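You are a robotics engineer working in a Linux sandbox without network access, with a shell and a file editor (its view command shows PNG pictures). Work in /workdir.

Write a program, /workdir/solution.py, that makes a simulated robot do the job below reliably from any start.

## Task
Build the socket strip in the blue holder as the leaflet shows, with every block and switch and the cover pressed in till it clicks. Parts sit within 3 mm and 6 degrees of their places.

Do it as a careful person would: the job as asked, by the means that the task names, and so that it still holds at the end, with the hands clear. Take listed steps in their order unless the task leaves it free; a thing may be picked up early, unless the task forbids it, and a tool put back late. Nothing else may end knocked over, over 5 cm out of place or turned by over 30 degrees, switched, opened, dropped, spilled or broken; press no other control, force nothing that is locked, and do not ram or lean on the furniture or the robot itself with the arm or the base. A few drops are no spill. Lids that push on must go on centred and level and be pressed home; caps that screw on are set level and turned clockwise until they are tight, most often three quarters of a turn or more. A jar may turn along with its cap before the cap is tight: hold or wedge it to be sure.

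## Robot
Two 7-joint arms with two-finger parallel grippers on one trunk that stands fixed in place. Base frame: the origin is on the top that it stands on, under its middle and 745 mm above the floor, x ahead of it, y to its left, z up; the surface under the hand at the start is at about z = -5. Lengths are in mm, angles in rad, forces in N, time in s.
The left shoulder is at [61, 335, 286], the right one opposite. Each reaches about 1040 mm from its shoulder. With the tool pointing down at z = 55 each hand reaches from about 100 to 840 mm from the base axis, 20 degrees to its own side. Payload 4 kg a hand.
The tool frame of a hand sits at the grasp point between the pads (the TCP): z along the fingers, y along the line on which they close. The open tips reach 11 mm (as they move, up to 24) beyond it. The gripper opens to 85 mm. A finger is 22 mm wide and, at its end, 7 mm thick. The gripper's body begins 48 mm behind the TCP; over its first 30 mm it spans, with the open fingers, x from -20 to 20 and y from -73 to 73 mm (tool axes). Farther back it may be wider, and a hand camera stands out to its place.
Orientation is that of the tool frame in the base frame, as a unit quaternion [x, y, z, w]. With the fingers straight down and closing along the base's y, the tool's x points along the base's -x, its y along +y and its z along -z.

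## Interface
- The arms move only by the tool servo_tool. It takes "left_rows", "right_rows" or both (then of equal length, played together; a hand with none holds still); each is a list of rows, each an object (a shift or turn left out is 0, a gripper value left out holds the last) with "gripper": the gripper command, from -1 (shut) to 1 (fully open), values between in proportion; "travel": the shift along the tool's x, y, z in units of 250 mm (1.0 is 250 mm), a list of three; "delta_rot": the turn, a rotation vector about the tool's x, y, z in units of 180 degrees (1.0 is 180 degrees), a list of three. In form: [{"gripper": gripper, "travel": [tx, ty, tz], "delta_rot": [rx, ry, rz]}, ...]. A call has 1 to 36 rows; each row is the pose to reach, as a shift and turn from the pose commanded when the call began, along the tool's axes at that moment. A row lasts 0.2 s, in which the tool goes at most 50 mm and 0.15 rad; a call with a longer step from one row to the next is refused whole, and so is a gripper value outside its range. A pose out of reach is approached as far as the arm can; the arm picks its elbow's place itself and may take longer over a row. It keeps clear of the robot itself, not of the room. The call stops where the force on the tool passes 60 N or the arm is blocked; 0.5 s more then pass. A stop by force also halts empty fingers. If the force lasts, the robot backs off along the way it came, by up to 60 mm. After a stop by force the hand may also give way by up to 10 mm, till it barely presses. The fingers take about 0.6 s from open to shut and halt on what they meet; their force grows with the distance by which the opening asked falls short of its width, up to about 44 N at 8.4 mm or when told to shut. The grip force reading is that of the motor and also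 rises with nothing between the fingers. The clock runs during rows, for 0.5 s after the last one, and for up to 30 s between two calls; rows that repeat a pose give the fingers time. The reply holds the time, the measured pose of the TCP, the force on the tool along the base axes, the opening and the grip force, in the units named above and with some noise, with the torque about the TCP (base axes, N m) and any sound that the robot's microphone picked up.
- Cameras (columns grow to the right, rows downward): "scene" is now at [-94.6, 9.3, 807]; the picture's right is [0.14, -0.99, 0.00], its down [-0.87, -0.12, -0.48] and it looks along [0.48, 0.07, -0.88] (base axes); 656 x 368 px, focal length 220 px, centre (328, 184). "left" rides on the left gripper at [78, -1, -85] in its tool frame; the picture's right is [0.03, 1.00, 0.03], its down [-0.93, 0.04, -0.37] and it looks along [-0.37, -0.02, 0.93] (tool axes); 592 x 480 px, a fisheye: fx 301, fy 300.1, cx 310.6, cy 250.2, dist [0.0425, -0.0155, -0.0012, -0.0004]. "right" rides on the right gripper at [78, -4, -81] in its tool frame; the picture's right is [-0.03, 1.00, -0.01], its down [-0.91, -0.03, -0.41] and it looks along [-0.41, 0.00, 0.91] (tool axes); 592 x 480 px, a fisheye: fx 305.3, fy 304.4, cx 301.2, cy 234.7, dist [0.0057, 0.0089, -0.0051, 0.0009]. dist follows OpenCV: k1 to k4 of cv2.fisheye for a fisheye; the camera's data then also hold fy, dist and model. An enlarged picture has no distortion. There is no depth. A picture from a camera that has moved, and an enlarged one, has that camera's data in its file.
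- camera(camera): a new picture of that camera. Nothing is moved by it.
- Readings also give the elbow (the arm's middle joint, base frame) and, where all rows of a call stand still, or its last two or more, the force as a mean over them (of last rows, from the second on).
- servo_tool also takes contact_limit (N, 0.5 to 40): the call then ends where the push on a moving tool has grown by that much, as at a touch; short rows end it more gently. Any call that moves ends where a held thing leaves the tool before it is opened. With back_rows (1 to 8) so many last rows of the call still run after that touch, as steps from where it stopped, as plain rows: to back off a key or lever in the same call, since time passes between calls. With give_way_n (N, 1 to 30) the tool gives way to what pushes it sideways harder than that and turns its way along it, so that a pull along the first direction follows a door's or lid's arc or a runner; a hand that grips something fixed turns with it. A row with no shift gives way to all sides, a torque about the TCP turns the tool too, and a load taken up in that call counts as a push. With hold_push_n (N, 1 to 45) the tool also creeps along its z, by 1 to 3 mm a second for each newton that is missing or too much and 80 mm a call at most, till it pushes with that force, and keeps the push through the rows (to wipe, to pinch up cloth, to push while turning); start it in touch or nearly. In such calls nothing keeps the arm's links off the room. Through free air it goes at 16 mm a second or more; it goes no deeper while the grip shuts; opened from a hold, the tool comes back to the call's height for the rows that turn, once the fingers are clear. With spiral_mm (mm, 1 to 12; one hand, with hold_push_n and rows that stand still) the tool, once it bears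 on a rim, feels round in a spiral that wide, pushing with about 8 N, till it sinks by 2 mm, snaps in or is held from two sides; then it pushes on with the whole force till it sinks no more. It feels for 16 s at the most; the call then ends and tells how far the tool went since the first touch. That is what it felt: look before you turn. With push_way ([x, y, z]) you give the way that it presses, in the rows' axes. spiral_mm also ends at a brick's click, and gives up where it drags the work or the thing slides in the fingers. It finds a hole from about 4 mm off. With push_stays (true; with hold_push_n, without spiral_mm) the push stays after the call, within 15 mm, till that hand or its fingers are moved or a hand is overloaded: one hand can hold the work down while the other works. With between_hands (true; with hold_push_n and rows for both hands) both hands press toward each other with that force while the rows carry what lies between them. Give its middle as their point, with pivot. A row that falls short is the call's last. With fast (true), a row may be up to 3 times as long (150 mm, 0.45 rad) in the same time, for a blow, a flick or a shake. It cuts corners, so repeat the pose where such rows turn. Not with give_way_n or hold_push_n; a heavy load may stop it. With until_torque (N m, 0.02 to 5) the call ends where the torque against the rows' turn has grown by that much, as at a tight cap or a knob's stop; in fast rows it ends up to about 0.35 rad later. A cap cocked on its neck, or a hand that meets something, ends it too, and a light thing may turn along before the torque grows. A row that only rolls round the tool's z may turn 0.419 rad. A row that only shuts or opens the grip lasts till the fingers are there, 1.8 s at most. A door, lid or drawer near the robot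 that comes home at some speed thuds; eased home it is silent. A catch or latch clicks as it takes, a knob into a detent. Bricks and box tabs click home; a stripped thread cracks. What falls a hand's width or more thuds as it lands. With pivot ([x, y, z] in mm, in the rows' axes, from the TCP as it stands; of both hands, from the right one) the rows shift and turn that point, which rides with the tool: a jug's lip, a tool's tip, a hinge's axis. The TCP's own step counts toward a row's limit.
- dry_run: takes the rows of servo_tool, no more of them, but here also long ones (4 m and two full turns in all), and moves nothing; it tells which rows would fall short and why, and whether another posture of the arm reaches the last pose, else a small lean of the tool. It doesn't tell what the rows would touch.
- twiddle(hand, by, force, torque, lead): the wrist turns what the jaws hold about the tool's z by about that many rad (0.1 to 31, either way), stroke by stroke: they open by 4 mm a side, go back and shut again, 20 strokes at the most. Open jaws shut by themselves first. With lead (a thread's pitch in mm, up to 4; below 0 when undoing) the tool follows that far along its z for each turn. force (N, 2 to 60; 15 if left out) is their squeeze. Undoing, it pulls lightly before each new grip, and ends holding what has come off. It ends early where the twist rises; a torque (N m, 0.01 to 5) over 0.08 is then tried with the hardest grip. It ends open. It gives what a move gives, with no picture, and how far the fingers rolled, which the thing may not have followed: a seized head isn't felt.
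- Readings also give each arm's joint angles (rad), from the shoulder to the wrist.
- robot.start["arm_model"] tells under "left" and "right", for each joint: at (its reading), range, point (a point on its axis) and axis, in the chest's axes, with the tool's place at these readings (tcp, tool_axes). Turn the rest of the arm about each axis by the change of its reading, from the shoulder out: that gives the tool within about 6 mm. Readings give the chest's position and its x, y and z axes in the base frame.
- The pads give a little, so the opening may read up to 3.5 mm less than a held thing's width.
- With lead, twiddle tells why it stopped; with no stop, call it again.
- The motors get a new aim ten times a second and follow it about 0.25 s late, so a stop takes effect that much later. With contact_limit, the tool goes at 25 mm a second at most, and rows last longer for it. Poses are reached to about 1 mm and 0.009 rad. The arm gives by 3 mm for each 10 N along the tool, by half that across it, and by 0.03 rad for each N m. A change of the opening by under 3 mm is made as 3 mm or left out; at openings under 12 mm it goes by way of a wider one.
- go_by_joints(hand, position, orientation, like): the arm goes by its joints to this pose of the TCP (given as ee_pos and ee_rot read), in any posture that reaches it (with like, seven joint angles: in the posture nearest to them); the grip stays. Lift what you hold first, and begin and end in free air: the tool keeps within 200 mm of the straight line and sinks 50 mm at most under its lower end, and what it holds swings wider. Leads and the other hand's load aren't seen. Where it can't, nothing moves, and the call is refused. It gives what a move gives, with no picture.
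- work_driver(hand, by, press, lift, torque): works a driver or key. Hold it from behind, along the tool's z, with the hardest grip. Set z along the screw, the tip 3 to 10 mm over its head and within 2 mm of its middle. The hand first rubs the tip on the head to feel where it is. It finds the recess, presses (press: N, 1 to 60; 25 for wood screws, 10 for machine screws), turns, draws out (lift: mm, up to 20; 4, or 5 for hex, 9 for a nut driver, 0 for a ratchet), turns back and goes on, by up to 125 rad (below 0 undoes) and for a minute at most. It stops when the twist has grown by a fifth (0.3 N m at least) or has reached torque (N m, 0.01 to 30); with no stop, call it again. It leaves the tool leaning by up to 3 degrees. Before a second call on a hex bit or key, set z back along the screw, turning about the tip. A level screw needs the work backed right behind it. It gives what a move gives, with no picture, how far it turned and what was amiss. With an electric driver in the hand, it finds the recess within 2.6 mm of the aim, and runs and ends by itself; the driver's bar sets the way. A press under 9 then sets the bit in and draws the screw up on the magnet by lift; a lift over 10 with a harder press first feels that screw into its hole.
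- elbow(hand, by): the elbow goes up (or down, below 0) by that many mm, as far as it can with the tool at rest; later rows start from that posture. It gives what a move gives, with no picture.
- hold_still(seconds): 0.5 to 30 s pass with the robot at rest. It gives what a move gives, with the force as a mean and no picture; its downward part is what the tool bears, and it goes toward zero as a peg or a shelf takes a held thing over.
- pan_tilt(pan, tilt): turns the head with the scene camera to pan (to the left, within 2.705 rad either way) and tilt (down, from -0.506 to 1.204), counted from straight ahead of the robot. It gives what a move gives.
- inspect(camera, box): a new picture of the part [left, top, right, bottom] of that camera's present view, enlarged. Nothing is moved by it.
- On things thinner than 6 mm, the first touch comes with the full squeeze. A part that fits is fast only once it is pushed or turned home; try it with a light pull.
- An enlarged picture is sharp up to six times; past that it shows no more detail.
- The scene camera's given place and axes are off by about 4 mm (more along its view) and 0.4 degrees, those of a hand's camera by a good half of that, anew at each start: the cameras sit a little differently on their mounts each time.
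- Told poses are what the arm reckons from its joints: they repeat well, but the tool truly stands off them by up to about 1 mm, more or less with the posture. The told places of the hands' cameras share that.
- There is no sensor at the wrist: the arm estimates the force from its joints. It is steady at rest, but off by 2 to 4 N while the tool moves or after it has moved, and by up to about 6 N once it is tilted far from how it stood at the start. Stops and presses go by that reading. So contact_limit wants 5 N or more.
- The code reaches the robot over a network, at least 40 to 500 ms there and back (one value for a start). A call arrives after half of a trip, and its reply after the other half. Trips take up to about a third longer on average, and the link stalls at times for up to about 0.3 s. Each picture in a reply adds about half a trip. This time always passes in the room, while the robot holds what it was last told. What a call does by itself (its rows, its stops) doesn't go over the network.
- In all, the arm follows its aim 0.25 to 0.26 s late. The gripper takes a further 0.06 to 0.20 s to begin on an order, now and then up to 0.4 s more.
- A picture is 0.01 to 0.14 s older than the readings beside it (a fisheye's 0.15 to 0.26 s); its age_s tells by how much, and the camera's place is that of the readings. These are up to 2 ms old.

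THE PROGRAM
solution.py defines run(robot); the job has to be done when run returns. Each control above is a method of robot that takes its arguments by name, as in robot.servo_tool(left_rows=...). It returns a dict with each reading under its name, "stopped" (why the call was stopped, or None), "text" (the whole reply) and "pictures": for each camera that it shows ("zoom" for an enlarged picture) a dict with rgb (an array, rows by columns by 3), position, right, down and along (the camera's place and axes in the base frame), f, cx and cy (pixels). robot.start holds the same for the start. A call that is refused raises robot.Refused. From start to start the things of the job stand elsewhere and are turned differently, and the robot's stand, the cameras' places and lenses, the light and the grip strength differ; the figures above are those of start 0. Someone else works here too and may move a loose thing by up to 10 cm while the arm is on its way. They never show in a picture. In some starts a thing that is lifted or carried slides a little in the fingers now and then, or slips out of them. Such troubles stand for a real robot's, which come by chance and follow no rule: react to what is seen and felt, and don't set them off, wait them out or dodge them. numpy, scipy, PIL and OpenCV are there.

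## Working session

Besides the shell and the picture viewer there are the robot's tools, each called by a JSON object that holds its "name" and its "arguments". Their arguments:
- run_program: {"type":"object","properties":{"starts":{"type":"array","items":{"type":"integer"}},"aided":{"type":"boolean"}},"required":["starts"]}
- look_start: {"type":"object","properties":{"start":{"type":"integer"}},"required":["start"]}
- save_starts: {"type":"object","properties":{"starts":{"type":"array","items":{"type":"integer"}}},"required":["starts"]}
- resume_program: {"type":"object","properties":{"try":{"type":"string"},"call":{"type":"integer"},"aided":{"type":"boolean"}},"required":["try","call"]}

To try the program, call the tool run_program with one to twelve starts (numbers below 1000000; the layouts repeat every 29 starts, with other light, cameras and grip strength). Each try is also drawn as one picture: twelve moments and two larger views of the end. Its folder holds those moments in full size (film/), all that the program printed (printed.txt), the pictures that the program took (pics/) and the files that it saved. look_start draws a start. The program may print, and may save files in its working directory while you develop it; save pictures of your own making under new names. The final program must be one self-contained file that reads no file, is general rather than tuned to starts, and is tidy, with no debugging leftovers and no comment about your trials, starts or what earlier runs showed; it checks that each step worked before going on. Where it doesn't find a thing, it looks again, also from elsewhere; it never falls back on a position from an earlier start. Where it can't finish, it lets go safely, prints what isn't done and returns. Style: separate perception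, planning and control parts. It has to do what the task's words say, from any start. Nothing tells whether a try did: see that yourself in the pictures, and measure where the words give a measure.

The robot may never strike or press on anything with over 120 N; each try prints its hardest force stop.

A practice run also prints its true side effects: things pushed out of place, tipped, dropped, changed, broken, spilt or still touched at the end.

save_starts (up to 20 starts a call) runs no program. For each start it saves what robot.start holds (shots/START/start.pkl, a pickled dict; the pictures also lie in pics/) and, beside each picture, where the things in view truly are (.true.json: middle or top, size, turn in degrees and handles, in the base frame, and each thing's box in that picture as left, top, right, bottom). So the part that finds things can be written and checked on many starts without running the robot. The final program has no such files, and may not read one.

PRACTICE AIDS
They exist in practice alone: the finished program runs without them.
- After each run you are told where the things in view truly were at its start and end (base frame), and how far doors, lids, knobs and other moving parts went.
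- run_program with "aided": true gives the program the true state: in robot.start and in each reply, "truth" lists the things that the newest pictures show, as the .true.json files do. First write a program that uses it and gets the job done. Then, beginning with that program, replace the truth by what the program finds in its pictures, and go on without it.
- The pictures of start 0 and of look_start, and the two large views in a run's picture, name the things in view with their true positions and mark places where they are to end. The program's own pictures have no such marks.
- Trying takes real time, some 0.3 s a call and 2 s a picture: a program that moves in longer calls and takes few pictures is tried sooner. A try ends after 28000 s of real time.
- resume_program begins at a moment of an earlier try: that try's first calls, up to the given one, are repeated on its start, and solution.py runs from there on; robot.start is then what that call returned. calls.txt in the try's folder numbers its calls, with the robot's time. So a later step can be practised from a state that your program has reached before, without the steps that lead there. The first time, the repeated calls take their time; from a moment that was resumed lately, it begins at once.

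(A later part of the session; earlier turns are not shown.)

```bash
cd /workdir && cat src/60_arm.py src/50_space.py
```

```text
# ======================================================================
# Control: one arm
# ======================================================================

TOUCH_FORCE, MOST_HELD_PUSH = 10.0, 45.0
NUDGE, LIGHT_PRESS, FAIR_PRESS, PRESS_IN_GRIP, FIRM_PRESS = 12, 16, 24, 38, 52
PRESS_STAGES = (8, 12, 16, 20, 24, 28, 33, 39, 45, 52)
GIVE_PER_NEWTON, MOST_GIVE, MOST_SLIDE = 0.3, 45.0, 2.5
OUT_OF_REACH = "out of reach"


class Setback(Exception):
    """A step did not work out."""


class Arm:
    """Moves one arm and keeps track of its commanded pose (aim) and of its readings."""

    def __init__(self, robot, side):
        self.robot, self.side, self.chain = robot, side, Chain(side)
        self.clicked, self.calibrated, self.bumps, self.grey = False, False, 0, PLAIN_GREY
        self.note(robot.start)
        self.aim = self.tool
        self.optics = robot.camera(camera=side)["pictures"][side]
        self.mount = self.told_mount = self.tool.inverse() @ Lens.told_pose(self.optics)

    def note(self, reply):
        position, rotation, joints, opening = (
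            reply[f"{self.side}_{name}"] for name in ("ee_pos", "ee_rot", "joint angles", "width"))
        self.tool = Pose(position, Rotation.from_quat(rotation).as_matrix())
        self.q, self.opening = np.array(joints) * self.chain.signs, np.clip(opening, 0, FULL_OPENING + 0.5)
        self.force = reply[f"{self.side}_wrist_force"]  #dbg
        self.clicked |= any(sound in str(reply.get("heard")) for sound in ("snap", "click"))

    def play(self, poses, **options):
        """Runs one row to each pose."""
        for first in range(0, len(poses), 36):
            batch = poses[first:first + 36]
            steps = [self.aim.inverse() @ pose for pose in batch]
            rows = [{"travel": (step.p / 250).tolist(), "delta_rot": (rotvec_of(step.R) / np.pi).tolist()}
                    for step in steps]
            reply = self.robot.servo_tool(**{f"{self.side}_rows": rows}, **options)
            self.conclude(reply, batch[-1])

    def conclude(self, reply, aim):
        self.note(reply)
        self.aim = aim
        if reply["stopped"] or OUT_OF_REACH in reply["text"]:
            self.aim = self.tool
            raise Setback(f"the {self.side} arm fell short: {reply['stopped'] or OUT_OF_REACH}")

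    def move(self, *poses, pace=18.0, **options):
        """Goes in straight lines through these poses, pace mm a row."""
        rows = []
        for a, b in zip((self.aim, *poses), poses):
            distance, angle = a.gap(b)
            steps = int(max(distance / pace, angle / 0.08)) + 1
            rows += [a.towards(b, (k + 1) / steps) for k in range(steps)]
        self.play(rows, **options)

    def feel(self, pose):
        """Goes to a pose slowly; a touch on the way is a setback."""
        self.move(pose, pace=5.0, contact_limit=TOUCH_FORCE)

    def settle(self):
        """Takes out what the arm misses its aim by."""
        pose = self.aim
        for _ in range(3):
            if np.greater(self.tool.gap(pose), (0.5, 0.004)).any():
                self.aim = pose.towards(self.tool, 0.8)
                self.play([pose, pose])

    def push(self, most, deepest):
        """Presses straight down, harder and harder up to a force or till it clicks, and tells how low the tool got.

        The arm bends aside under load, which would wedge a block, so each stage takes that out; the last one rocks.
        The push also ends where the fingertips slide off or sink too deep."""
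        self.clicked, spot = False, self.aim(FINGERTIPS)
        with suppress(Setback):
            for force in PRESS_STAGES:
                miss = spot - self.tool(FINGERTIPS)
                if self.clicked or force > most or np.hypot(*miss[:2]) > MOST_SLIDE or miss[2] > deepest:
                    break
                aim = self.aim.moved(miss * (0.8, 0.8, 0))
                if force > MOST_HELD_PUSH:
                    aim = aim.raised((MOST_HELD_PUSH - force) * GIVE_PER_NEWTON)
                    self.play([aim] * 3 + [aim.moved(way(3 * EX)) for way in yaws(30)] + [aim] * 2)
                else:
                    self.play([aim] * 5, hold_push_n=force, push_way=(-aim.R[2]).tolist())
                log('push', force, self.tool.p, self.force, self.clicked, (spot - self.tool(FINGERTIPS))[:2])  #dbg
        self.aim = lowest = self.tool
        with suppress(Setback):
            self.move(lowest.raised(MOST_GIVE), pace=8.0)
        self.aim = self.tool
        return lowest

    def grope(self, force):
        """Feels round with what the hand holds till that sinks into a hole, and then pushes it on."""
        with suppress(Setback):
            self.play([self.aim] * 2, hold_push_n=force, spiral_mm=4.5, push_way=(-self.aim.R[2]).tolist())
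        self.aim = self.tool

    def ease(self):
        """Takes the load off what the hand holds, so that it does not jump when it is let go."""
        for _ in range(3):
            with suppress(Setback):
                if self.tool.gap(self.aim)[0] > 0.6:
                    self.move(self.tool)

    def is_caught(self):
        """Whether the hand holds a thing that sits in a hole: barely lifted, it does not follow to any side."""
        if self.is_empty():
            return False
        self.ease()
        start, height, reached = self.aim, self.tool.p[2], []
        for _ in range(15):
            if self.tool.p[2] < height + 0.7:
                self.move(self.aim.raised(1))
        for pose in [self.aim.moved(way(4 * EX)) for way in yaws(90)] + [start]:
            self.move(pose, pace=2.0)
            reached.append(self.tool.p[:2])
        log('caught', np.ptp(reached, axis=0))  #dbg
        return np.ptp(reached, axis=0).max() < 4.5

    def travel(self, q, splits=2):
        """Goes into a posture by the joints, in shorter stages where the robot refuses the whole way."""
        pose = self.chain.tool(q)
        try:
            reply = self.robot.go_by_joints(hand=self.side, position=pose.p.tolist(),
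                                            orientation=Rotation.from_matrix(pose.R).as_quat().tolist(),
                                            like=(q * self.chain.signs).tolist())
            self.bumps += any(word in str(reply["stopped"]) for word in ("force", "blocked"))
            self.conclude(reply, pose)
        except self.robot.Refused:
            log('refusal', self.side, self.q, q, self.tool.p, pose.p)  #dbg
            if not splits:
                return self.move(pose)
            self.travel((self.q + q) / 2, splits - 1)
            self.travel(q, splits - 1)

    def grip(self, opening):
        rows = [{"gripper": float(2 * min(opening, FULL_OPENING) / FULL_OPENING - 1)}]
        self.note(self.robot.servo_tool(**{f"{self.side}_rows": rows}))

    def is_empty(self):
        return self.opening < 0.9

    def holds(self, width):
        return not self.is_empty() and width - 3.5 < self.opening < width + 1.5

    def picture(self, box):
        self.note(self.robot.hold_still(seconds=0.5))
        picture = self.robot.inspect(camera=self.side, box=[int(edge) for edge in box])["pictures"]["zoom"]
        self.tool = Lens.told_pose(picture) @ self.told_mount.inverse()
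        fingers = [finger.grown(0.7).placed(self.tool) for finger in finger_boxes(self.opening)]
        view = View(picture, self.side, self.tool, self.mount, self.grey)
        return view.block([*fingers, *self.chain.stand(self.q), *MAST])

    def look(self, spots, radius):
        """An enlarged view round each of the spots that the camera takes in."""
        lens, views = Lens(self.optics, self.tool @ self.mount), []
        for spot in spots:
            if lens.within(lens.project(spot), 10):
                half = np.clip(lens.f[0] * radius / np.linalg.norm(spot - lens.camera.p), 50, 150)
                middle = np.clip(lens.project(spot), half, lens.size - half)
                views.append(self.picture([*(middle - half), *(middle + half)]))
        return views

    def calibrate(self):
        """Corrects the camera's place on the hand by its view of the open fingers."""
        self.grip(FULL_OPENING)
        pixels = Lens(self.optics, self.mount).project(pad_edges(FULL_OPENING).points * [1.5, 1.15, 1.3])
        error, share = camera_error(self.picture([*pixels.min(0) - 5, *pixels.max(0) + 5]), self.opening)
        log('cal', self.side, error, share)  #dbg
        if share > 0.75:
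            self.mount, self.calibrated = self.mount.nudged(error), True


# ======================================================================
# Planning: free space and ways through it
# ======================================================================

CARRY_HEIGHT, CLOSING_IN = 95.0, 35.0
SIGHT_LINE = unit((-0.25, 0, 1))


class Space:
    """The room that one arm has among solids, clutter and its own stand."""

    def __init__(self, chain, solids, clutter, table_z):
        self.chain, self.clutter, self.table_z = chain, clutter, table_z
        self.origins = np.array([box.pose.p for box in solids])[:, None]
        self.axes = np.array([box.pose.R for box in solids])
        self.halves = np.array([box.half for box in solids])[:, None]
        self.radii = np.array([box.radius for box in solids])[:, None]

    def to_solids(self, points, which=slice(None)):
        d = np.abs((points - self.origins[which]) @ self.axes[which]) - self.halves[which]
        return np.linalg.norm(np.maximum(d, 0), axis=-1) + np.minimum(d.max(-1), 0) - self.radii[which]

    def gaps(self, points, which=slice(None)):
        return np.minimum(self.to_solids(points, which).min(0, initial=np.inf), self.clutter.distance(points))

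    def room(self, balls):
        """The least gap between these balls and anything else; gaps over 30 mm are not told apart."""
        points, radii = balls[:, :3], balls[:, 3]
        middle = points.mean(0, keepdims=True)
        near = self.to_solids(middle)[:, 0] < (np.linalg.norm(points - middle, axis=1) + radii).max() + 30
        return min((self.gaps(points, near) - radii).min(), 30.0)

    def clearance(self, q, opening, load=None):
        """The least gap round the hand, the forearm and a load (points in the tool's frame)."""
        elbow, wrist, tool = self.chain.links(q)
        hand = hand_balls(round(opening))
        if load is not None:
            hand = np.concatenate([as_balls(load, 0), hand])
        hand = np.column_stack([tool(hand[:, :3]), hand[:, 3]])
        if (hand[:, 2] - hand[:, 3]).min() < self.table_z + 1.5:
            return -1.0
        arm = as_balls(np.concatenate([np.linspace(wrist, elbow, 6), [(elbow + self.chain.shoulder) / 2]]), 55)
        own = min((box.distance(hand[:, :3]) - hand[:, 3]).min() for box in self.chain.stand(q))
        slim = hand[:, 3] < 10
        return min(own, self.room(hand[slim]), self.room(np.concatenate([hand[~slim], arm])))

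    def descent(self, tool, bend, opening, least):
        """The least clearance on the way down to a tool pose; -1 if under least or out of reach."""
        poses = (tool, overhead(tool, self.table_z), tool.towards(poised(tool), 0.5), poised(tool), tool.raised(-10))
        postures = [self.chain.posture(pose, bend) for pose in poses]
        if any(q is None for q in postures) or np.abs(postures[0] - postures[1]).max() > 0.9:
            return -1.0
        gaps = []
        for q in postures[:-1]:
            gaps.append(self.clearance(q, opening))
            if gaps[-1] < least:
                return -1.0
        return min(gaps)

    def way(self, start, goal, opening, load=None):
        """Postures that lead from start to goal with the joints turning evenly in between, or None."""
        a, b = (self.chain.tool(q)(FINGERTIPS) for q in (start, goal))
        least = min(8.0, *(self.clearance(q, opening, load) - 1 for q in (start, goal)))

        def is_free(stops, rise=260):
            postures = [q for here, there in zip(stops, stops[1:])
                        for q in np.linspace(here, there, int(stride(here, there) / 25) + 2)[1:]]
            heights = [self.chain.tool(q)(FINGERTIPS)[2] for q in postures]
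            return min(a[2], b[2]) - 15 < min(heights) and max(heights) < max(a[2], b[2]) + rise + 30 and all(
                self.clearance(q, opening, load) > least for q in postures[::5] + postures)

        aside = unit(np.cross(EZ, b - a + 1e-3))
        for rise, bulge, legs in product((0, 60, 150, 260), (0, 90, -90, 200, -200), (1, 2, 4, 7)):
            shares = (1 - np.cos(np.linspace(0, np.pi, legs + 1))) / 2 if rise else np.linspace(0, 1, legs + 1)
            stops = [self.chain.with_tips_at(start + (goal - start) * share,
                                             a + (b - a) * share + EZ * rise + aside * bulge * np.sin(np.pi * share))
                     for share in shares[1:-1]] + [goal]
            if (legs > 1 or not (rise or bulge)) and is_free([start] + stops, rise):
                return stops
        return self.winding_way(start, goal, is_free)

    def winding_way(self, start, goal, is_free):
        """Grows random branches from both ends till two of them meet."""
        random, trees = np.random.default_rng(0), ([[start]], [[goal]])
        for turn_of in (0, 1) * 600:
            target = random.uniform(JOINT_LOW, JOINT_HIGH) * (1, 1, 0, 1, 1, 1, 1)
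            branch = min(trees[turn_of], key=lambda branch: stride(branch[-1], target))
            tips = self.chain.tool(branch[-1])(FINGERTIPS) + random.normal(40 * EZ, 60)
            q = self.chain.with_tips_at(branch[-1] + np.clip(target - branch[-1], -1, 1) * random.random(7), tips)
            if is_free([branch[-1], q]):
                trees[turn_of].append(branch + [q])
                out, back = (min(tree, key=lambda branch: stride(branch[-1], q)) for tree in trees)
                if is_free([out[-1], back[-1]]):
                    stops = out + back[::-1]
                    for k in range(len(stops) - 2, 0, -1):
                        if is_free([stops[k - 1], stops[k + 1]]):
                            del stops[k]
                    return stops[1:]
        return None


def stride(start, goal):
    """About how far the parts of an arm go between two postures."""
    return np.abs(goal - start) @ JOINT_LEVERS


def lifted(tool, table_z):
    """A tool pose raised to the height at which things are carried."""
    return tool.raised(max(0.0, table_z + CARRY_HEIGHT - tool(FINGERTIPS)[2]))


def poised(tool):
    """Where the hand stands before it closes in on a tool pose along the plane of its pads."""
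    way = EZ - tool.R[:, 1] * tool.R[2, 1]
    return tool.moved(way * CLOSING_IN / way[2])


def overhead(tool, table_z):
    """Where the way down to a tool pose begins."""
    return lifted(poised(tool), table_z)


def sights_round(direction, bearings, elevations, distances):
    """Offsets of an eye round a direction, with angles in degrees."""
    return [turn(EZ * (heading(direction) + bearing)) @ turn(-EY * elevation) @ EX * distance
            for bearing, elevation, distance in product(np.radians(bearings), np.radians(elevations), distances)]


def viewpoint(mount, eye, target, yaw=0.0):
    """The tool pose from which the hand's camera looks from eye at target, past the fingers."""
    upright = turn(EZ * yaw) @ FINGERS_DOWN
    R = swing(upright @ SIGHT_LINE, unit(np.subtract(target, eye))) @ upright
    return Pose(eye - R @ mount.p, R)
```

```bash
cd /workdir && cat src/15_robot.py src/40_bench.py
```

```text
# ======================================================================
# Models: the robot
# ======================================================================

SIDES = ("left", "right")
UPPER_ARM, FOREARM, WRIST_TO_TCP = 420.8, 314.3, 309.5
JOINT_LOW = np.array([-2.9, -2.0, -2.9, 0.3, -2.8, -1.9, -2.8])
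JOINT_HIGH = np.array([2.9, 2.0, 2.9, 2.5, 2.8, 1.9, 2.8])
JOINT_LEVERS = np.array([400, 400, 300, 400, 200, 330, 120])
FULL_OPENING = 85.0
PAD_HALF_WIDTH, PAD_THICKNESS, PAD_LENGTH, PAD_RUBBER = 11.0, 6.57, 37.5, 1.41
PAD_GIVE = 1.2
FINGERTIPS = np.array([0, 0, 24.0])
FINGERS_DOWN = np.diag([1.0, -1.0, -1.0])
MAST = [Box.capsule((0, 0, 0), (0, 0, 55), 54), Box.between((-60, -28, 80), (73, 28, 108)),
        Box.capsule((-5, 0, 105), (-135, 0, 740), 22)]


def tip_reach(opening):
    """How far the fingertips stand beyond the TCP; they swing on links 57 mm long."""
    return np.sqrt(57.15 ** 2 - (opening / 2 - 5) ** 2) - 32.8


def finger_boxes(opening):
    """Both fingers with their linkage, in the tool's frame."""
    half, tip = opening / 2, tip_reach(opening)
    pieces = [(PAD_HALF_WIDTH, half, half + PAD_THICKNESS, tip - PAD_LENGTH, tip),
              (8, half + PAD_THICKNESS, half + 14, tip - 22, tip - 3),
              (10, half + PAD_THICKNESS, half + 21, tip - 40, tip - 22),
              (20, half, half + 34, tip - 62, tip - 41),
              (20, half, 64 + opening / 9, -95, -48 + opening / 8),
              (20, 0, half, -95, -48)]
    return [Box.between((-x, side * y0, z0), (x, side * y1, z1))
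            for x, y0, y1, z0, z1 in pieces for side in (1, -1)]


def pad_edges(opening):
    """The edges of the finger pads as the hand's own camera sees them, in the tool's frame."""
    tip, x, lines = tip_reach(opening - 0.4), PAD_HALF_WIDTH, []
    for side in (1, -1):
        inner, seam, outer = side * (opening / 2 + np.array([0, PAD_RUBBER, PAD_THICKNESS]))
        lines += [((x, seam, tip - 35), (x, seam, tip - 6), EY * side),
                  ((x, outer, tip - 35), (x, outer, tip - 6), EY * 0),
                  ((-x, inner, tip - 34), (-x, inner, tip - 6), -EX),
                  ((x, inner + side, tip - PAD_LENGTH), (x, outer - side, tip - PAD_LENGTH), EZ),
                  ((-7, inner, tip), (7, inner, tip), EZ)]
    return Edges.join(Edges.line(a, b, 1.0, (-EZ, -EZ), bright) for a, b, bright in lines)


@lru_cache(maxsize=None)
def hand_balls(opening):
    """The hand and wrist as balls (x, y, z, radius) in the tool's frame."""
    boxes = finger_boxes(opening)
    fine = np.concatenate([box.surface(7) for box in boxes[:4]])
    coarse = np.concatenate([box.surface(20) for box in boxes[4:]])
    body = [(0, 0, -90, 46), (0, 0, -130, 48), (0, 0, -180, 48), (0, 0, -245, 48), (0, 0, -310, 58),
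            (85, 0, -95, 31), (55, 0, -120, 30), (-40, 0, -97, 30), (50, 25, -152, 40), (50, -25, -152, 40)]
    return np.concatenate([as_balls(fine, 0), as_balls(coarse, 2), body])


def as_balls(points, radius):
    return np.column_stack([points, np.full(len(points), float(radius))])


class Chain:
    """The kinematics of one arm. Joint values times signs are the robot's own readings."""

    def __init__(self, side):
        sign = 1 if side == "left" else -1
        self.shoulder = np.array([60.0, 330.0 * sign, 285.8])
        self.signs = np.array([-sign, 1, sign, 1, sign, 1, sign])
        foot = self.shoulder * [1, 1, 0]
        self.column = [Box(Pose(foot - 10 * EZ), (51, 51, 10)), Box.capsule(foot, self.shoulder, 48)]

    def links(self, q):
        """Elbow, wrist and tool pose."""
        upper = turn(EZ * q[0]) @ turn(EY * q[1])
        fore = upper @ turn(EZ * q[2]) @ turn(EY * q[3])
        hand = fore @ turn(EZ * q[4]) @ turn(EY * q[5]) @ turn(EZ * (q[6] + np.pi))
        elbow = self.shoulder + UPPER_ARM * upper[:, 2]
        wrist = elbow + FOREARM * fore[:, 2]
        return elbow, wrist, Pose(wrist + WRIST_TO_TCP * hand[:, 2], hand)

    def tool(self, q):
        return self.links(q)[2]

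    def stand(self, q):
        """Foot plate, column and upper arm as solids."""
        return [*self.column, Box.capsule(self.shoulder, self.links(q)[0], 62)]

    def solids(self, q):
        elbow, wrist, tool = self.links(q)
        return self.stand(q) + [Box.capsule(elbow, wrist, 60), Box.capsule(wrist, tool.p, 60),
                                Box.between((-60, -75, -180), (110, 75, 24)).placed(tool)]

    def posture(self, tool, bend):
        """The elbow-up posture for a tool pose with the wrist bent either way (1, -1), if in reach."""
        way = tool.p - WRIST_TO_TCP * tool.R[:, 2] - self.shoulder
        span = np.linalg.norm(way)
        elbow = np.arccos(np.clip((span ** 2 - UPPER_ARM ** 2 - FOREARM ** 2) / (2 * UPPER_ARM * FOREARM), -1, 1))
        lift = np.arccos(way[2] / span) - np.arctan2(FOREARM * np.sin(elbow), UPPER_ARM + FOREARM * np.cos(elbow))
        rest = (turn(EZ * heading(way)) @ turn(EY * (lift + elbow))).T @ tool.R
        roll, pitch = heading(bend * rest[:, 2]), bend * np.arccos(np.clip(rest[2, 2], -1, 1))
        twist = heading(-(turn(EZ * roll) @ turn(EY * pitch)).T @ rest[:, 0])
        q = np.array([heading(way), lift, 0, elbow, roll, pitch, twist])
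        return q if (q > JOINT_LOW).all() and (q < JOINT_HIGH).all() else None

    def with_tips_at(self, q, point):
        """The posture q with shoulder and elbow reset so that the fingertips come near a point."""
        q, free = q.copy(), [0, 1, 3]
        for _ in range(8):
            here = self.tool(q)(FINGERTIPS)
            slopes = np.array([self.tool(q + 1e-3 * step)(FINGERTIPS) - here for step in np.eye(7)[free]]) / 1e-3
            q[free] += np.clip(np.linalg.solve(slopes @ slopes.T + 400 * np.eye(3), slopes @ (point - here)), -0.3, 0.3)
            q[free] = np.clip(q, JOINT_LOW, JOINT_HIGH)[free]
        return q


# ======================================================================
# Perception: what is where on the bench
# ======================================================================

BUILD_ORDER = ("rail", "mains", "fuse", "breaker", "lamp", "outlet", "switch", "charger", "cover")
SEARCH_RADIUS = 100.0
WALL = Box.between((-20, -2000, 0), (900, 2000, 1500))


class Thing:
    """Something on the bench; its pose is None while it is not known where it is.

    A part of the strip also has a seat, its pose in the base's frame, which it first enters and then is pressed into.
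    A stray part has fallen, and may lie at any angle."""

    def __init__(self, kind, shape, colour=None):
        self.kind, self.shape, self.colour = kind, shape, colour
        self.seat, self.seated = Pose(), False
        self.lose(Pose((*(TABLE_LOW + TABLE_HIGH) / 2, 0), turn(EZ * QUARTER)))

    def lose(self, last_pose):
        """Forgets how the thing lies; leads are the spots round which to search for it, the likeliest first."""
        self.pose, self.last_pose = None, last_pose
        self.examined = self.entered = self.stray = False
        spots = last_pose.p[:2] + 0.9 * SEARCH_RADIUS * np.array(sorted(product(range(-4, 5), repeat=2), key=np.linalg.norm))
        self.leads = [spot for spot in spots if (spot > TABLE_LOW).all() and (spot < TABLE_HIGH).all()]

    def update(self, pose, seen):
        if seen:
            self.pose = pose
        elif self.pose:
            self.lose(self.pose)

    def __str__(self):
        return f"{self.colour} {self.kind}" if self.colour else self.kind

    def solids(self):
        return [box.placed(self.pose) for box in self.shape.solids] if self.pose else []

    def hides_its_top(self):
        """Whether this is a lying block of which it is not yet known which end is the top."""
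        return not (self.examined or self.stray) and self.pose.R[2, 2] < 0.7

    def overlaps(self, other, pose):
        """Whether another thing in that pose would take the same room as this one."""
        core = other.shape.body.grown(-4).placed(pose)
        return any(min(box.distance(pose.p), core.distance(box.surface(4)).min()) < 0 for box in self.solids())


class Bench:
    """The table with the kit and whatever else stands on it."""

    def __init__(self):
        self.scale, self.table_z, self.wall, self.clutter = 1.0, NOMINAL_TABLE_Z, None, Clutter()
        self.base, self.rack = Thing("base", base_shape()), Thing("rack", rack_shape())
        self.leaflet, self.cover = Thing("leaflet", leaflet_shape()), Thing("cover", cover_shape())
        self.rails = [Thing("rail", rail_shape()) for _ in range(2)]
        self.blocks = [Thing(kind, block_shape(kind, None)) for kind in POCKETS if kind != "switch"]
        self.blocks += [Thing("switch", block_shape("switch", colour), colour) for colour in SWITCH_COLOURS]
        self.parts = [*self.rails, *self.blocks, self.cover]
        self.kit = [self.base, self.rack, *self.parts]
        self.order, self.in_doubt, self.touched = [], True, False

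    def known(self):
        return [thing for thing in self.kit if thing.pose]

    def seat_of(self, thing):
        return self.base.pose @ thing.seat

    def solids(self, but=()):
        return [box for thing in (self.leaflet, *self.kit) if thing not in but for box in thing.solids()]

    def assembly(self):
        """The shape of the base with what has been built into it."""
        return assembly_shape([(self.base.shape, Pose())] + [(part.shape, part.seat) for part in self.parts if part.seated])

    def rescale(self, scale):
        self.scale = scale
        for thing in self.kit:
            thing.shape = thing.shape.at_scale(scale)

    def assign_seats(self, colours):
        """Gives each part its seat and its turn, with the switches in this order."""
        free, colours = list(self.parts), iter(colours)
        seats = [("rail", (0, y, FLOOR_Z + RAIL_HALF[2])) for y in (-SLOT_Y, SLOT_Y)]
        seats += [(kind, (x, 0, FLOOR_Z + BLOCK_TOP)) for kind, x in zip(POCKETS, pocket_middles())]
        seats += [("cover", (0, 0, LIP_Z + COVER_HALF[2]))]
        for kind, place in sorted(seats, key=lambda seat: BUILD_ORDER.index(seat[0])):
            name = f"{next(colours)} switch" if kind == "switch" else kind
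            part = free.pop([str(part) for part in free].index(name))
            part.seat = Pose(np.multiply(place, self.scale))
            self.order.append(part)

    def take_stock(self, views):
        """Finds everything in the views of a survey; tells whether the fixtures are known."""
        for view in views:
            view.grey = table_grey([other for other in views if other.side == view.side])
        if len(views) < 4 or not (self.base.pose or self.find_fixtures(views)):
            return False
        for view in views:
            view.block([WALL.placed(self.wall), *self.leaflet.solids()])
        self.find_parts(views)
        if not self.order:
            self.adjust(views, [thing for thing in self.known() if thing not in self.rails], (4, 3, 2, 1.5, 1))
            self.find_rails(views)
        self.map_clutter(views)
        self.in_doubt = False
        return True

    def map_clutter(self, views):
        columns = [box for side in SIDES for box in Chain(side).column]
        self.clutter.map(views, [*self.solids(), *MAST, *columns], self.table_z)

    def find_fixtures(self, views):
        """Finds the base, the rack and the leaflet, and with them the kit's scale; tells whether it did."""
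        base_score, base, scale = rough_base(views)
        self.rescale(scale)
        rack_score, rack = find_flat(views, self.rack.shape, self.table_z + self.rack.shape.half[2])
        if min(base_score, rack_score) > LEAST_LIKENESS and self.find_leaflet(views, base):
            self.base.pose, self.rack.pose = base, rack
            self.adjust(views, [self.base, self.rack], (8, 6, 4, 3, 2, 1.5))
        return self.base.pose is not None

    def find_leaflet(self, views, base):
        score, pose = leaflet_sighting(views, base, self.wall, self.table_z)
        if score > LEAST_LIKENESS:
            self.leaflet.pose = pose
        return score > LEAST_LIKENESS

    def adjust(self, views, things, reaches):
        """Fits the things, the kit's scale, the table's height and the tilt of each camera all together."""
        pairs = [(view, k) for view in views for k, thing in enumerate(things)
                 if len(thing.shape.edges_in(view, thing.pose)) > 20]
        spread = [0 if self.touched else 8, 0.03] + [0.005, 0.005, 0.001] * 2
        spread += [value for thing in things for value in (8, 8, 8 / thing.shape.half.max())]

        def error(view, x):
            return np.r_[0, 0, 0, x[2:5] if view.side == "left" else x[5:8]]

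        def posed(k, x):
            (*shift, yaw), pose = x[8:].reshape(-1, 3)[k], things[k].pose
            return pose.turned(EZ * yaw).moved([*shift, x[0] + x[1] * (pose.p[2] - self.table_z)])

        def model(i, x):
            view, k = pairs[i]
            return things[k].shape.edges_in(view, posed(k, x)), posed(k, x)

        def place(i, x, points):
            view, k = pairs[i]
            return as_seen(view.tool, error(view, x), posed(k, x)(points * (1 + x[1])))

        x, _ = fit_edges([view for view, _ in pairs], model, place, spread, reaches)
        for view in views:
            view.camera = view.tool.nudged(error(view, x)) @ view.tool.inverse() @ view.camera
        for k, thing in enumerate(things):
            thing.pose = posed(k, x)
        self.table_z += x[0]
        self.rescale(self.scale * (1 + x[1]))

    def level(self, rise):
        """Corrects all heights by what a touch has shown."""
        self.table_z, self.touched = self.table_z + rise, True
        for thing in self.known():
            thing.pose = thing.pose.raised(rise)

    def find_parts(self, views):
        """Checks that the loose parts are where they were, and searches for the others."""
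        for part in (*self.blocks, self.cover):
            if part.pose and not (part.entered or part.stray):
                score, pose = best_fit(views, part.shape, [part.pose], (4, 3, 2, 1.5))
                part.update(pose, score > GOOD_LIKENESS and pose.gap(part.pose)[0] < 5)
        places = table_places(4, self.table_z)
        islands, sightings = island_map(views, places), []
        lost = [part for part in self.blocks if not part.pose]
        for part in {str(part): part for part in lost}.values():
            fits = block_sightings(views, part.shape, part.colour or KEY_PAINTS[part.kind], places, islands)
            sightings += [(*fit, twin) for fit in fits for twin in lost if str(twin) == str(part)]
        if not self.cover.pose:
            sightings.append((*find_flat(views, self.cover.shape, self.table_z + self.cover.shape.half[2]), self.cover))
        for score, pose, part in sorted(sightings, key=lambda sighting: -sighting[0]):
            if score > LEAST_LIKENESS and not part.pose and not any(other.overlaps(part, pose) for other in self.kit):
                part.pose = pose

    def find_rails(self, views):
        for rail, y in zip(self.rails, (RACK_SLOT_Y, -RACK_SLOT_Y)):
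            slot = self.rack.pose @ Pose(np.array([0, y, RACK_RAIL_Z]) * self.scale)
            rail.update(slot, outline_match(sharpest(views, slot.p, 5), rail.shape, slot) > LEAST_LIKENESS)

    def find_stray(self, part, views, spot):
        """Searches close views round a spot for a part that may lie on or against other things."""
        solids, thinnest = self.solids(), part.shape.half.min()
        views = [view.behind(box.grown(-2) for box in solids) for view in views]
        heights = self.table_z + np.arange(2, 60, 5)
        places = grid(*[np.arange(v - SEARCH_RADIUS, v + SEARCH_RADIUS, 4) for v in spot[:2]], heights).reshape(-1, 3)
        gaps = np.min([places[:, 2] - self.table_z, *(box.distance(places) for box in solids)], 0)
        places = places[(gaps > max(-2, thinnest - 12)) & (gaps < thinnest + 16)]
        for pose in stray_sightings(views, part.shape, part.last_pose, places):
            log('stray', part, len(views), pose.p, pose.R[2], self.has_room(part, pose))  #dbg
            if self.has_room(part, pose):
                part.pose, part.stray = pose, True
                part.entered = self.has_entered(part)
                return

    def has_room(self, part, pose):
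        """Whether a part could lie in a pose without being inside the table or another thing."""
        sunk = part is not self.cover and min(box.distance(pose.p) for box in self.solids()) < -2
        if sunk or part.shape.body.placed(pose).corners()[:, 2].min() < self.table_z - 4:
            return False
        if part.shape.long:
            return all(pose.gap(other.pose)[0] > part.shape.half.min() for other in self.known())
        return not any(other.overlaps(part, pose) for other in (*self.blocks, *self.rails, self.rack))

    def has_entered(self, part):
        """Whether a part stands upright with its whole foot in its seat."""
        offset = self.seat_of(part).inverse() @ part.pose
        foot = np.sort(self.base.pose.local(part.shape.body.placed(part.pose).corners())[:, 2])[:4]
        askew = min(abs(offset.R[0, 0]), offset.R[2, 2]) < np.cos(0.2)
        return not askew and np.abs(offset.p[:2]).max() < 4 and foot.max() < RIM_Z * self.scale

    def confirm(self, part, views):
        """Refines the pose of a part from close views; tells whether it is still there."""
        views, pose = [view.behind(self.solids(but=[part])) for view in views], part.pose
        keep('confirm', views, (str(part), pose, self.scale, part.entered, self.rack.pose))  #dbg
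        if part in self.blocks and not part.stray:
            pose = sort_out_faces(views, part.shape, pose, 0.2 if part.examined else 0.0)
            top = part.shape.marks[part.shape.marks.points[:, 2] > 3]
            part.examined |= mark_evidence(views, part.shape, pose, top) > 0.2
        else:
            pose = fit_level(views, part.shape, pose, CLOSE_REACHES[2 * (part is not self.cover):])[0]
        score = outline_match(views, part.shape, pose)
        log('confirm', part, len(views), score, pose.p - part.pose.p, np.degrees(pose.gap(part.pose)[1]), part.examined, 'at', pose.p)  #dbg
        part.update(pose, score > LEAST_LIKENESS)
        return bool(part.pose)

    def confirm_base(self, views, blockers):
        """Refines the pose of the base from close views; tells whether they show it."""
        views, shape = [view.behind(blockers) for view in views], self.assembly()
        keep('base', views, (shape, self.base.pose))  #dbg
        pose, share = fit_pose(views, shape, self.base.pose, (2, 2, 0, 0, 0, 0.003), CLOSE_REACHES[1:])
        log('base', len(views), share, pose.p - self.base.pose.p, np.degrees(heading(pose.R[:, 0])), 'at', pose.p)  #dbg
        if share > 0.25:
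            self.base.pose = pose
        return share > 0.25


def read_leaflet(view, leaflet):
    """The order of the switches' colours in the leaflet's view from above, or None if it is unclear."""
    channels = np.array([list(PAINTS).index(colour) for colour in SWITCH_COLOURS])
    shifts, patch = grid((-4, 0, 4), range(-12, 13), [0]).reshape(-1, 3), grid((-2, 0, 2), (-1, 1), [0]).reshape(-1, 3)
    points = leaflet(shifts[:, None, None] + np.array(LEAFLET_SWITCH_SPOTS)[:, None] + patch)
    shares = np.array([view.read(view.paints, channel, points).mean(-1) for channel in channels])
    scores = {order: shares[order, :, range(4)].mean(0).max() for order in permutations(range(4))}
    best, second = sorted(scores, key=scores.get, reverse=True)[:2]
    log('leaflet',best,scores[best],scores[second])  #dbg
    return [SWITCH_COLOURS[k] for k in best] if scores[best] > max(0.5, scores[second] + 0.15) else None
```

```bash
cd /workdir && cat src/20_kit.py; cat dev/prelude.py dev/build.py; ls dev
```

```text
# ======================================================================
# Models: the kit (nominal sizes in mm; its true scale is measured)
# ======================================================================

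SWITCH_COLOURS = ("red", "yellow", "green", "blue")
POCKETS = ("mains", "fuse", "breaker", "lamp") + ("switch", "outlet") * 4 + ("charger",)
FOOTPRINTS = {"mains": (22, 30), "fuse": (12, 28), "breaker": (18, 18), "lamp": (12, 12),
              "switch": (15, 24), "outlet": (38, 32), "charger": (20, 24)}
BODY_PAINTS = {"mains": "black", "fuse": "brown", "breaker": "grey", "lamp": "orange",
               "switch": "black", "outlet": "cream", "charger": "purple"}
KEY_PAINTS = {**BODY_PAINTS, "breaker": "red", "outlet": "white"}
KNOBS = {"breaker": (5, 5, 2.7), "switch": (6.5, 10.9, 2.7)}
BLOCK_TOP, CHAMFER, POCKET_WALL = 17.0, 1.1, 4.6
RAIL_HALF, COVER_HALF, RACK_HALF = (130, 1, 10), (182.8, 29.1, 16.5), (144.8, 34.1, 6.1)
DECK_HALF, HOLDER_HALF = (179.7, 26.05), (204.7, 40.8)
SLOT_Y, RACK_SLOT_Y, RACK_RAIL_Z = 22.2, 17.1, 7.5

# Heights in the base's frame, whose origin is the middle of its deck.
RIM_Z, FLOOR_Z, LIP_Z, HOLDER_Z, TABLE_Z = 1.41, -10.4, -10.4, -9.06, -18.3

LEAFLET_HALF_WIDTH, LEAFLET_HEIGHT, LEAFLET_LEAN = 213.5, 302.0, np.radians(30)
LEAFLET_SWITCH_SPOTS = [(45, y, 0) for y in (-95, -118, -141.5, -165)]

# Hue (degrees) with its tolerance, range of saturation, range of brightness against the table's.
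PAINTS = {"red": (357, 13, 0.3, 1, 0.5, 9), "yellow": (54, 10, 0.35, 1, 0.6, 9),
          "green": (137, 18, 0.3, 1, 0.4, 9), "blue": (222, 18, 0.3, 1, 0.4, 9),
          "purple": (265, 13, 0.25, 1, 0.4, 9), "orange": (20, 13, 0.33, 1, 0.9, 9),
          "brown": (11, 17, 0.18, 1, 0.25, 1.2), "wood": (32, 13, 0.3, 1, 0.5, 9),
          "brass": (50, 12, 0.6, 1, 0.1, 9), "wall": (120, 35, 0.09, 1, 0, 9),
          "cream": (52, 30, 0.09, 0.4, 0.6, 9), "black": (0, 180, 0, 0.25, 0, 0.65),
          "grey": (0, 180, 0, 0.13, 0.55, 1.8), "white": (0, 180, 0, 0.24, 1.2, 9), "paper": (0, 180, 0, 0.15, 1, 9)}


class Shape:
    """What a thing looks like (edges, marks, dabs of paint) and the room it takes (solids, body first).

    A dab is a point, the normal of its face and the name of a paint."""

    def __init__(self, solids, edges, dabs=(), marks=(), scale=1.0):
        self.nominal = solids, edges, dabs, marks
        self.solids = [box.scaled(scale) for box in solids]
        self.body, self.half = self.solids[0], self.solids[0].half
        self.long, self.slender = self.half[0] > 40, self.half[0] < 0.4 * self.half[2]
        self.marks = Edges.join([Edges(), *marks]).placed(Pose(), scale)
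        self.edges = Edges.join([*edges, *marks]).placed(Pose(), scale)
        self.dabs = np.array([[*np.multiply(point, scale), *normal, list(PAINTS).index(paint)]
                              for point, normal, paint in dabs]).reshape(-1, 7)

    def at_scale(self, scale):
        return Shape(*self.nominal, scale)

    def spots(self):
        """The places to look at: the middle of a block, and several along a long thing."""
        return np.outer((-1, -0.45, 0.45, 1) if self.long else [0], EX * self.half[0])

    def offsets(self):
        """How far from its middle a hand may take or press the thing."""
        return (0, 30, -30, 60, -60, 90, -90) if self.long else (0,)

    def in_sight(self, view, pose, points):
        seen, eye = view.shows(pose(points)), pose.local(view.camera.p)
        for box in self.solids:
            seen &= ~box.grown(-np.minimum(CHAMFER, box.half / 2)).hides(eye, points)
        return seen

    def edges_in(self, view, pose, edges=None):
        edges = self.edges if edges is None else edges
        return edges[edges.facing(pose.local(view.camera.p)) & self.in_sight(view, pose, edges.points)]

    def dabs_in(self, view, pose):
        points, normals = self.dabs[:, :3], self.dabs[:, 3:6]
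        facing = (unit(pose.local(view.camera.p) - points) * normals).sum(1) > 0.25
        return self.dabs[facing & self.in_sight(view, pose, points)]


def pocket_middles():
    pitches = np.array([FOOTPRINTS[kind][0] + POCKET_WALL for kind in POCKETS])
    return np.cumsum(pitches) - pitches / 2 - pitches.sum() / 2


def pocket_outlines(z, margin):
    return [Edges.rectangle((x, 0, z), np.array(FOOTPRINTS[kind]) / 2 + margin, 3, bright=1)
            for x, kind in zip(pocket_middles(), POCKETS)]


def upright_edges(half, step):
    return [Edges.line(np.multiply(half, (x, y, -1)), np.multiply(half, (x, y, 1)), step, (EX * x, EY * y))
            for x, y in product((1, -1), repeat=2)]


def rocker_edges():
    """The outline of a switch's rocker, which dips in its middle."""
    edges = [Edges.rim(BLOCK_TOP, (5.6, 10), 2, (0, 0))]
    for x, y in product((1, -1), repeat=2):
        corner = (5.6 * x, 10 * y, BLOCK_TOP + 2.4)
        edges += [Edges.line(corner, (5.6 * x, 0, BLOCK_TOP + 1.4), 2, (EZ, EX * x)),
                  Edges.line(corner, (0, *corner[1:]), 2, (EZ, EY * y))]
    return edges


def block_marks(kind, half):
    """The details that tell a block's top from its foot."""
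    top = EZ * BLOCK_TOP
    marks = {
        "mains": [Edges.circle(top + EY * y, radius, bright) for y in (4.4, -4.4)
                  for radius, bright in ((5.3, 1), (1.4, -1))],
        "fuse": [Edges.rectangle(top, (0.75, 8), 1.5, bright=1)],
        "breaker": [Edges.circle(top + EZ * 2.6, 4.9, raised=True)],
        "lamp": [Edges.circle(top + EZ * 1.3, 3.7, raised=True)],
        "switch": [Edges.rim(4, half[:2], 3, (0, 0))],
        "outlet": [Edges.circle(top + EY * y, 2.6, bright=1) for y in (9.9, -9.9)],
        "charger": [Edges.rectangle(top + EX * x, (1.6, 4.5), 1.5, bright=1) for x in (4.2, -4.2)],
    }[kind]
    contact = Edges.rectangle((0, 0, 0), (3, 5.5), 1.5)
    return marks + [contact.placed(Pose((0, side * half[1], -3.5), turn(-EX * side * QUARTER)))
                    for side in (1, -1) if kind != "lamp"]


def block_dabs(kind, colour, half):
    dabs = []
    for axis, side in product(range(3), (1, -1)):
        normal = np.eye(3)[axis] * side
        for a, b in product((-0.55, 0.55), repeat=2):
            point = np.insert([a, b], axis, side) * half + 2.2 * EZ * bool(kind == "switch" and normal[2] > 0)
            paint = "white" if kind == "outlet" and normal[2] > 0 else BODY_PAINTS[kind]
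            dabs.append((point, normal, colour if colour and point[2] > 4 else paint))
        if kind == "breaker":
            dabs += [(EZ * (BLOCK_TOP + 1.7) + normal * (3, 3, 1), normal, "red")] * 3
    return dabs


def block_shape(kind, colour):
    half = np.array([*np.divide(FOOTPRINTS[kind], 2), BLOCK_TOP])
    edges = upright_edges(half - EZ * CHAMFER, 2)
    for end in (-1, 1):
        edges += [Edges.rim(end * (BLOCK_TOP - CHAMFER), half[:2], 2, (0, end * QUARTER / 2)),
                  Edges.rim(end * BLOCK_TOP, half[:2] - CHAMFER, 2, (end * QUARTER / 2, end * QUARTER))]
    if kind == "switch":
        edges[-1:] = rocker_edges()
    solids = [Box(Pose(), half)] + ([Box(Pose(EZ * BLOCK_TOP), KNOBS[kind])] if kind in KNOBS else [])
    return Shape(solids, edges, block_dabs(kind, colour, half), block_marks(kind, half))


def base_shape():
    edges = pocket_outlines(0.3, 0.35) + pocket_outlines(RIM_Z, 1.45)
    edges += [Edges.rectangle(EZ * 0, DECK_HALF, 4, bright=-1), Edges.rectangle(EZ * HOLDER_Z, HOLDER_HALF, 2)]
    edges += [Edges.rectangle((0, y, -0.9), (130.7, 1.35), 6, bright=1) for y in (SLOT_Y, -SLOT_Y)]
    dabs = [(point, EZ, "blue") for point in Edges.rectangle(EZ * HOLDER_Z, (198, 36.5), 25).points]
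    solids = [Box(Pose(EZ * (TABLE_Z + top) / 2), (*half, (top - TABLE_Z) / 2))
              for half, top in ((DECK_HALF, 0), (HOLDER_HALF, HOLDER_Z))]
    return Shape(solids, edges, dabs)


def assembly_shape(members):
    """Several shapes, each with its pose, as one."""
    return Shape([box.placed(pose) for shape, pose in members for box in shape.solids],
                 [shape.edges.placed(pose) for shape, pose in members])


def cover_shape():
    *half, top = COVER_HALF
    edges = [Edges.rectangle(EZ * top, half, 3, bright=-1), Edges.rim(-top, half, 6, (0, -QUARTER))]
    dabs = [((x, y, top), EZ, "white") for x, y in product(pocket_middles(), (23, -23))]
    dabs += [((x, 0, top), EZ, "black") for x in pocket_middles()]
    return Shape([Box(Pose(), COVER_HALF)], edges, dabs, pocket_outlines(top, 0.7))


def rail_shape():
    *half, top = RAIL_HALF
    ends = [Edges.line((x, -0.7, top), (x, 0.7, top), 0.2) for x in (half[0], -half[0])]
    edges = [Edges.rim(top, half, 4, (0, QUARTER)), *upright_edges(RAIL_HALF, 2), *ends]
    dabs = [((x, side, z), EY * side, "brass") for x, side, z in product(np.linspace(-124, 124, 9), (1, -1), (7, -5))]
    return Shape([Box(Pose(), RAIL_HALF)], edges, dabs)


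def rack_shape():
    *half, top = RACK_HALF
    dabs = [((x, y, top), EZ, "wood") for x, y in product(np.linspace(-138, 138, 12), (28, -28))]
    edges = [Edges.rectangle(EZ * top, half, 4), Edges.rim(-top, half, 4, (0, -QUARTER))]
    return Shape([Box(Pose(), RACK_HALF)], edges, dabs)


def leaflet_shape():
    """Origin in the middle of its foot, x up the sheet, z out of its face."""
    w, h = LEAFLET_HALF_WIDTH, LEAFLET_HEIGHT
    edges = [Edges.rectangle((h / 2, 0, 0), (h / 2, w), 6)]
    edges += [Edges.line((x, -w + 9, 0), (x, w - 9, 0), 12) for x in (7, 95, 183.5, 272)]
    edges += [Edges.line((95, y, 0), (272, y, 0), 8) for y in (-204.5, -102, 0, 102, 204.5)]
    edges += [Edges.line((7, y, 0), (95, y, 0), 8) for y in (-204.5, -51, 102, 204.5)]
    prop = Box.between((0, -w, 0), (h * 0.85, w, 60)).placed(Pose().turned(-2 * LEAFLET_LEAN * EY, EX * h))
    dabs = [(point, EZ, "paper") for point in grid((15, 80, 170), np.linspace(-195, 195, 8), [0]).reshape(-1, 3)]
    return Shape([Box.between((0, -w, -40), (h, w, 0)), prop], edges, dabs)



import pickle, time, traceback, zlib
np.set_printoptions(precision=2, suppress=True, linewidth=200, legacy='1.25')
_T = [0.0, time.time(), 0, []]
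def log(*a):
    with open('log.txt', 'a') as f:
        print(f'[{_T[0]:.0f} {time.time()-_T[1]:.0f} c{Spy.n}]', *[round(float(x), 2) if isinstance(x, (float, np.floating)) else x for x in a], file=f)
def _flat(o):
    if type(o).__name__ in ('View', 'Pose', 'Box', 'Edges', 'Shape', 'Thing'):
        d = {k: _flat(x) for k, x in o.__dict__.items() if k not in ('tones', 'bare', 'paints', 'slopes', 'softened')}
        if 'rgb' in d: d['rgb'] = d['rgb'].astype(np.uint8); d['depths'] = d['depths'].astype(np.float16)
        return dict(d, __c=type(o).__name__)
    if type(o).__name__ == 'Bench':
        return dict(scale=o.scale, table_z=o.table_z, things=[(_flat(t.pose), _flat(t.seat), t.examined, t.entered, t.seated) for t in [o.leaflet] + o.kit])
    if isinstance(o, dict): return {k: _flat(x) for k, x in o.items()}
    if isinstance(o, (list, tuple)): return [_flat(x) for x in o]
    return o
def keep(name, views, extra):
    _T[2] += 1; log('keep', f'k{_T[2]:03d}{name}')
    pickle.dump(_flat(dict(views=views, extra=extra, truth=_T[3])), open(f'k{_T[2]:03d}{name}.pkl', 'wb'))
class Spy:
    n = 0
    def __init__(s, r): s.r = r; s.start = r.start; s.Refused = r.Refused
    def __getattr__(s, k):
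        def f(**kw):
            try: r = getattr(s.r, k)(**kw)
            except s.r.Refused as e: log('REFUSED', k, e); raise
            Spy.n += 1; _T[0] = r.get('time', _T[0])
            if r.get('stopped') or r.get('heard'): log('EVENT', k, str(r.get('stopped'))[:150], r.get('heard'))
            if k == 'inspect' and r.get('truth'):
                _T[3] = r['truth']
            return r
        return f
import glob,sys,re
s=''.join(open(f).read() for f in sorted(glob.glob('/workdir/src/*.py')))
if 'final' in sys.argv: s=''.join(l for l in s.splitlines(True) if not l.rstrip().endswith('#dbg'))
else: s+=open('/workdir/dev/prelude.py').read()+''.join(open(a).read() for a in sys.argv[1:])
compile(s,'s','exec'); open('/workdir/solution.py','w').write(s); print(len(s.splitlines()),'lines')
basetest.py
build.py
caltest.py
carrytest.py
common.py
ctx.sh
drift.py
ed.py
exp_base.py
exp_drop.py
exp_lower.py
exp_miss.py
exp_press.py
exp_rel.py
exp_spike.py
exp_survey.py
exp_wedge.py
holdsum.py
holdtest.py
huetest.py
inserts.py
leaftest.py
lib0.py
maps.py
meas.py
meas_base.py
meas_fing.py
memtest.py
mkbench.py
mont.py
plantest.py
prelude.py
presses.py
railslips.py
railview.py
rep.sh
selfgap.py
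show.py
sideways.py
slips.py
slips2.py
slottest.py
stage1.py
stage2.py
straytest.py
straytest2.py
straytest3.py
tops.py
walltest.py
way1.py
waytest.py
zbias.py
```

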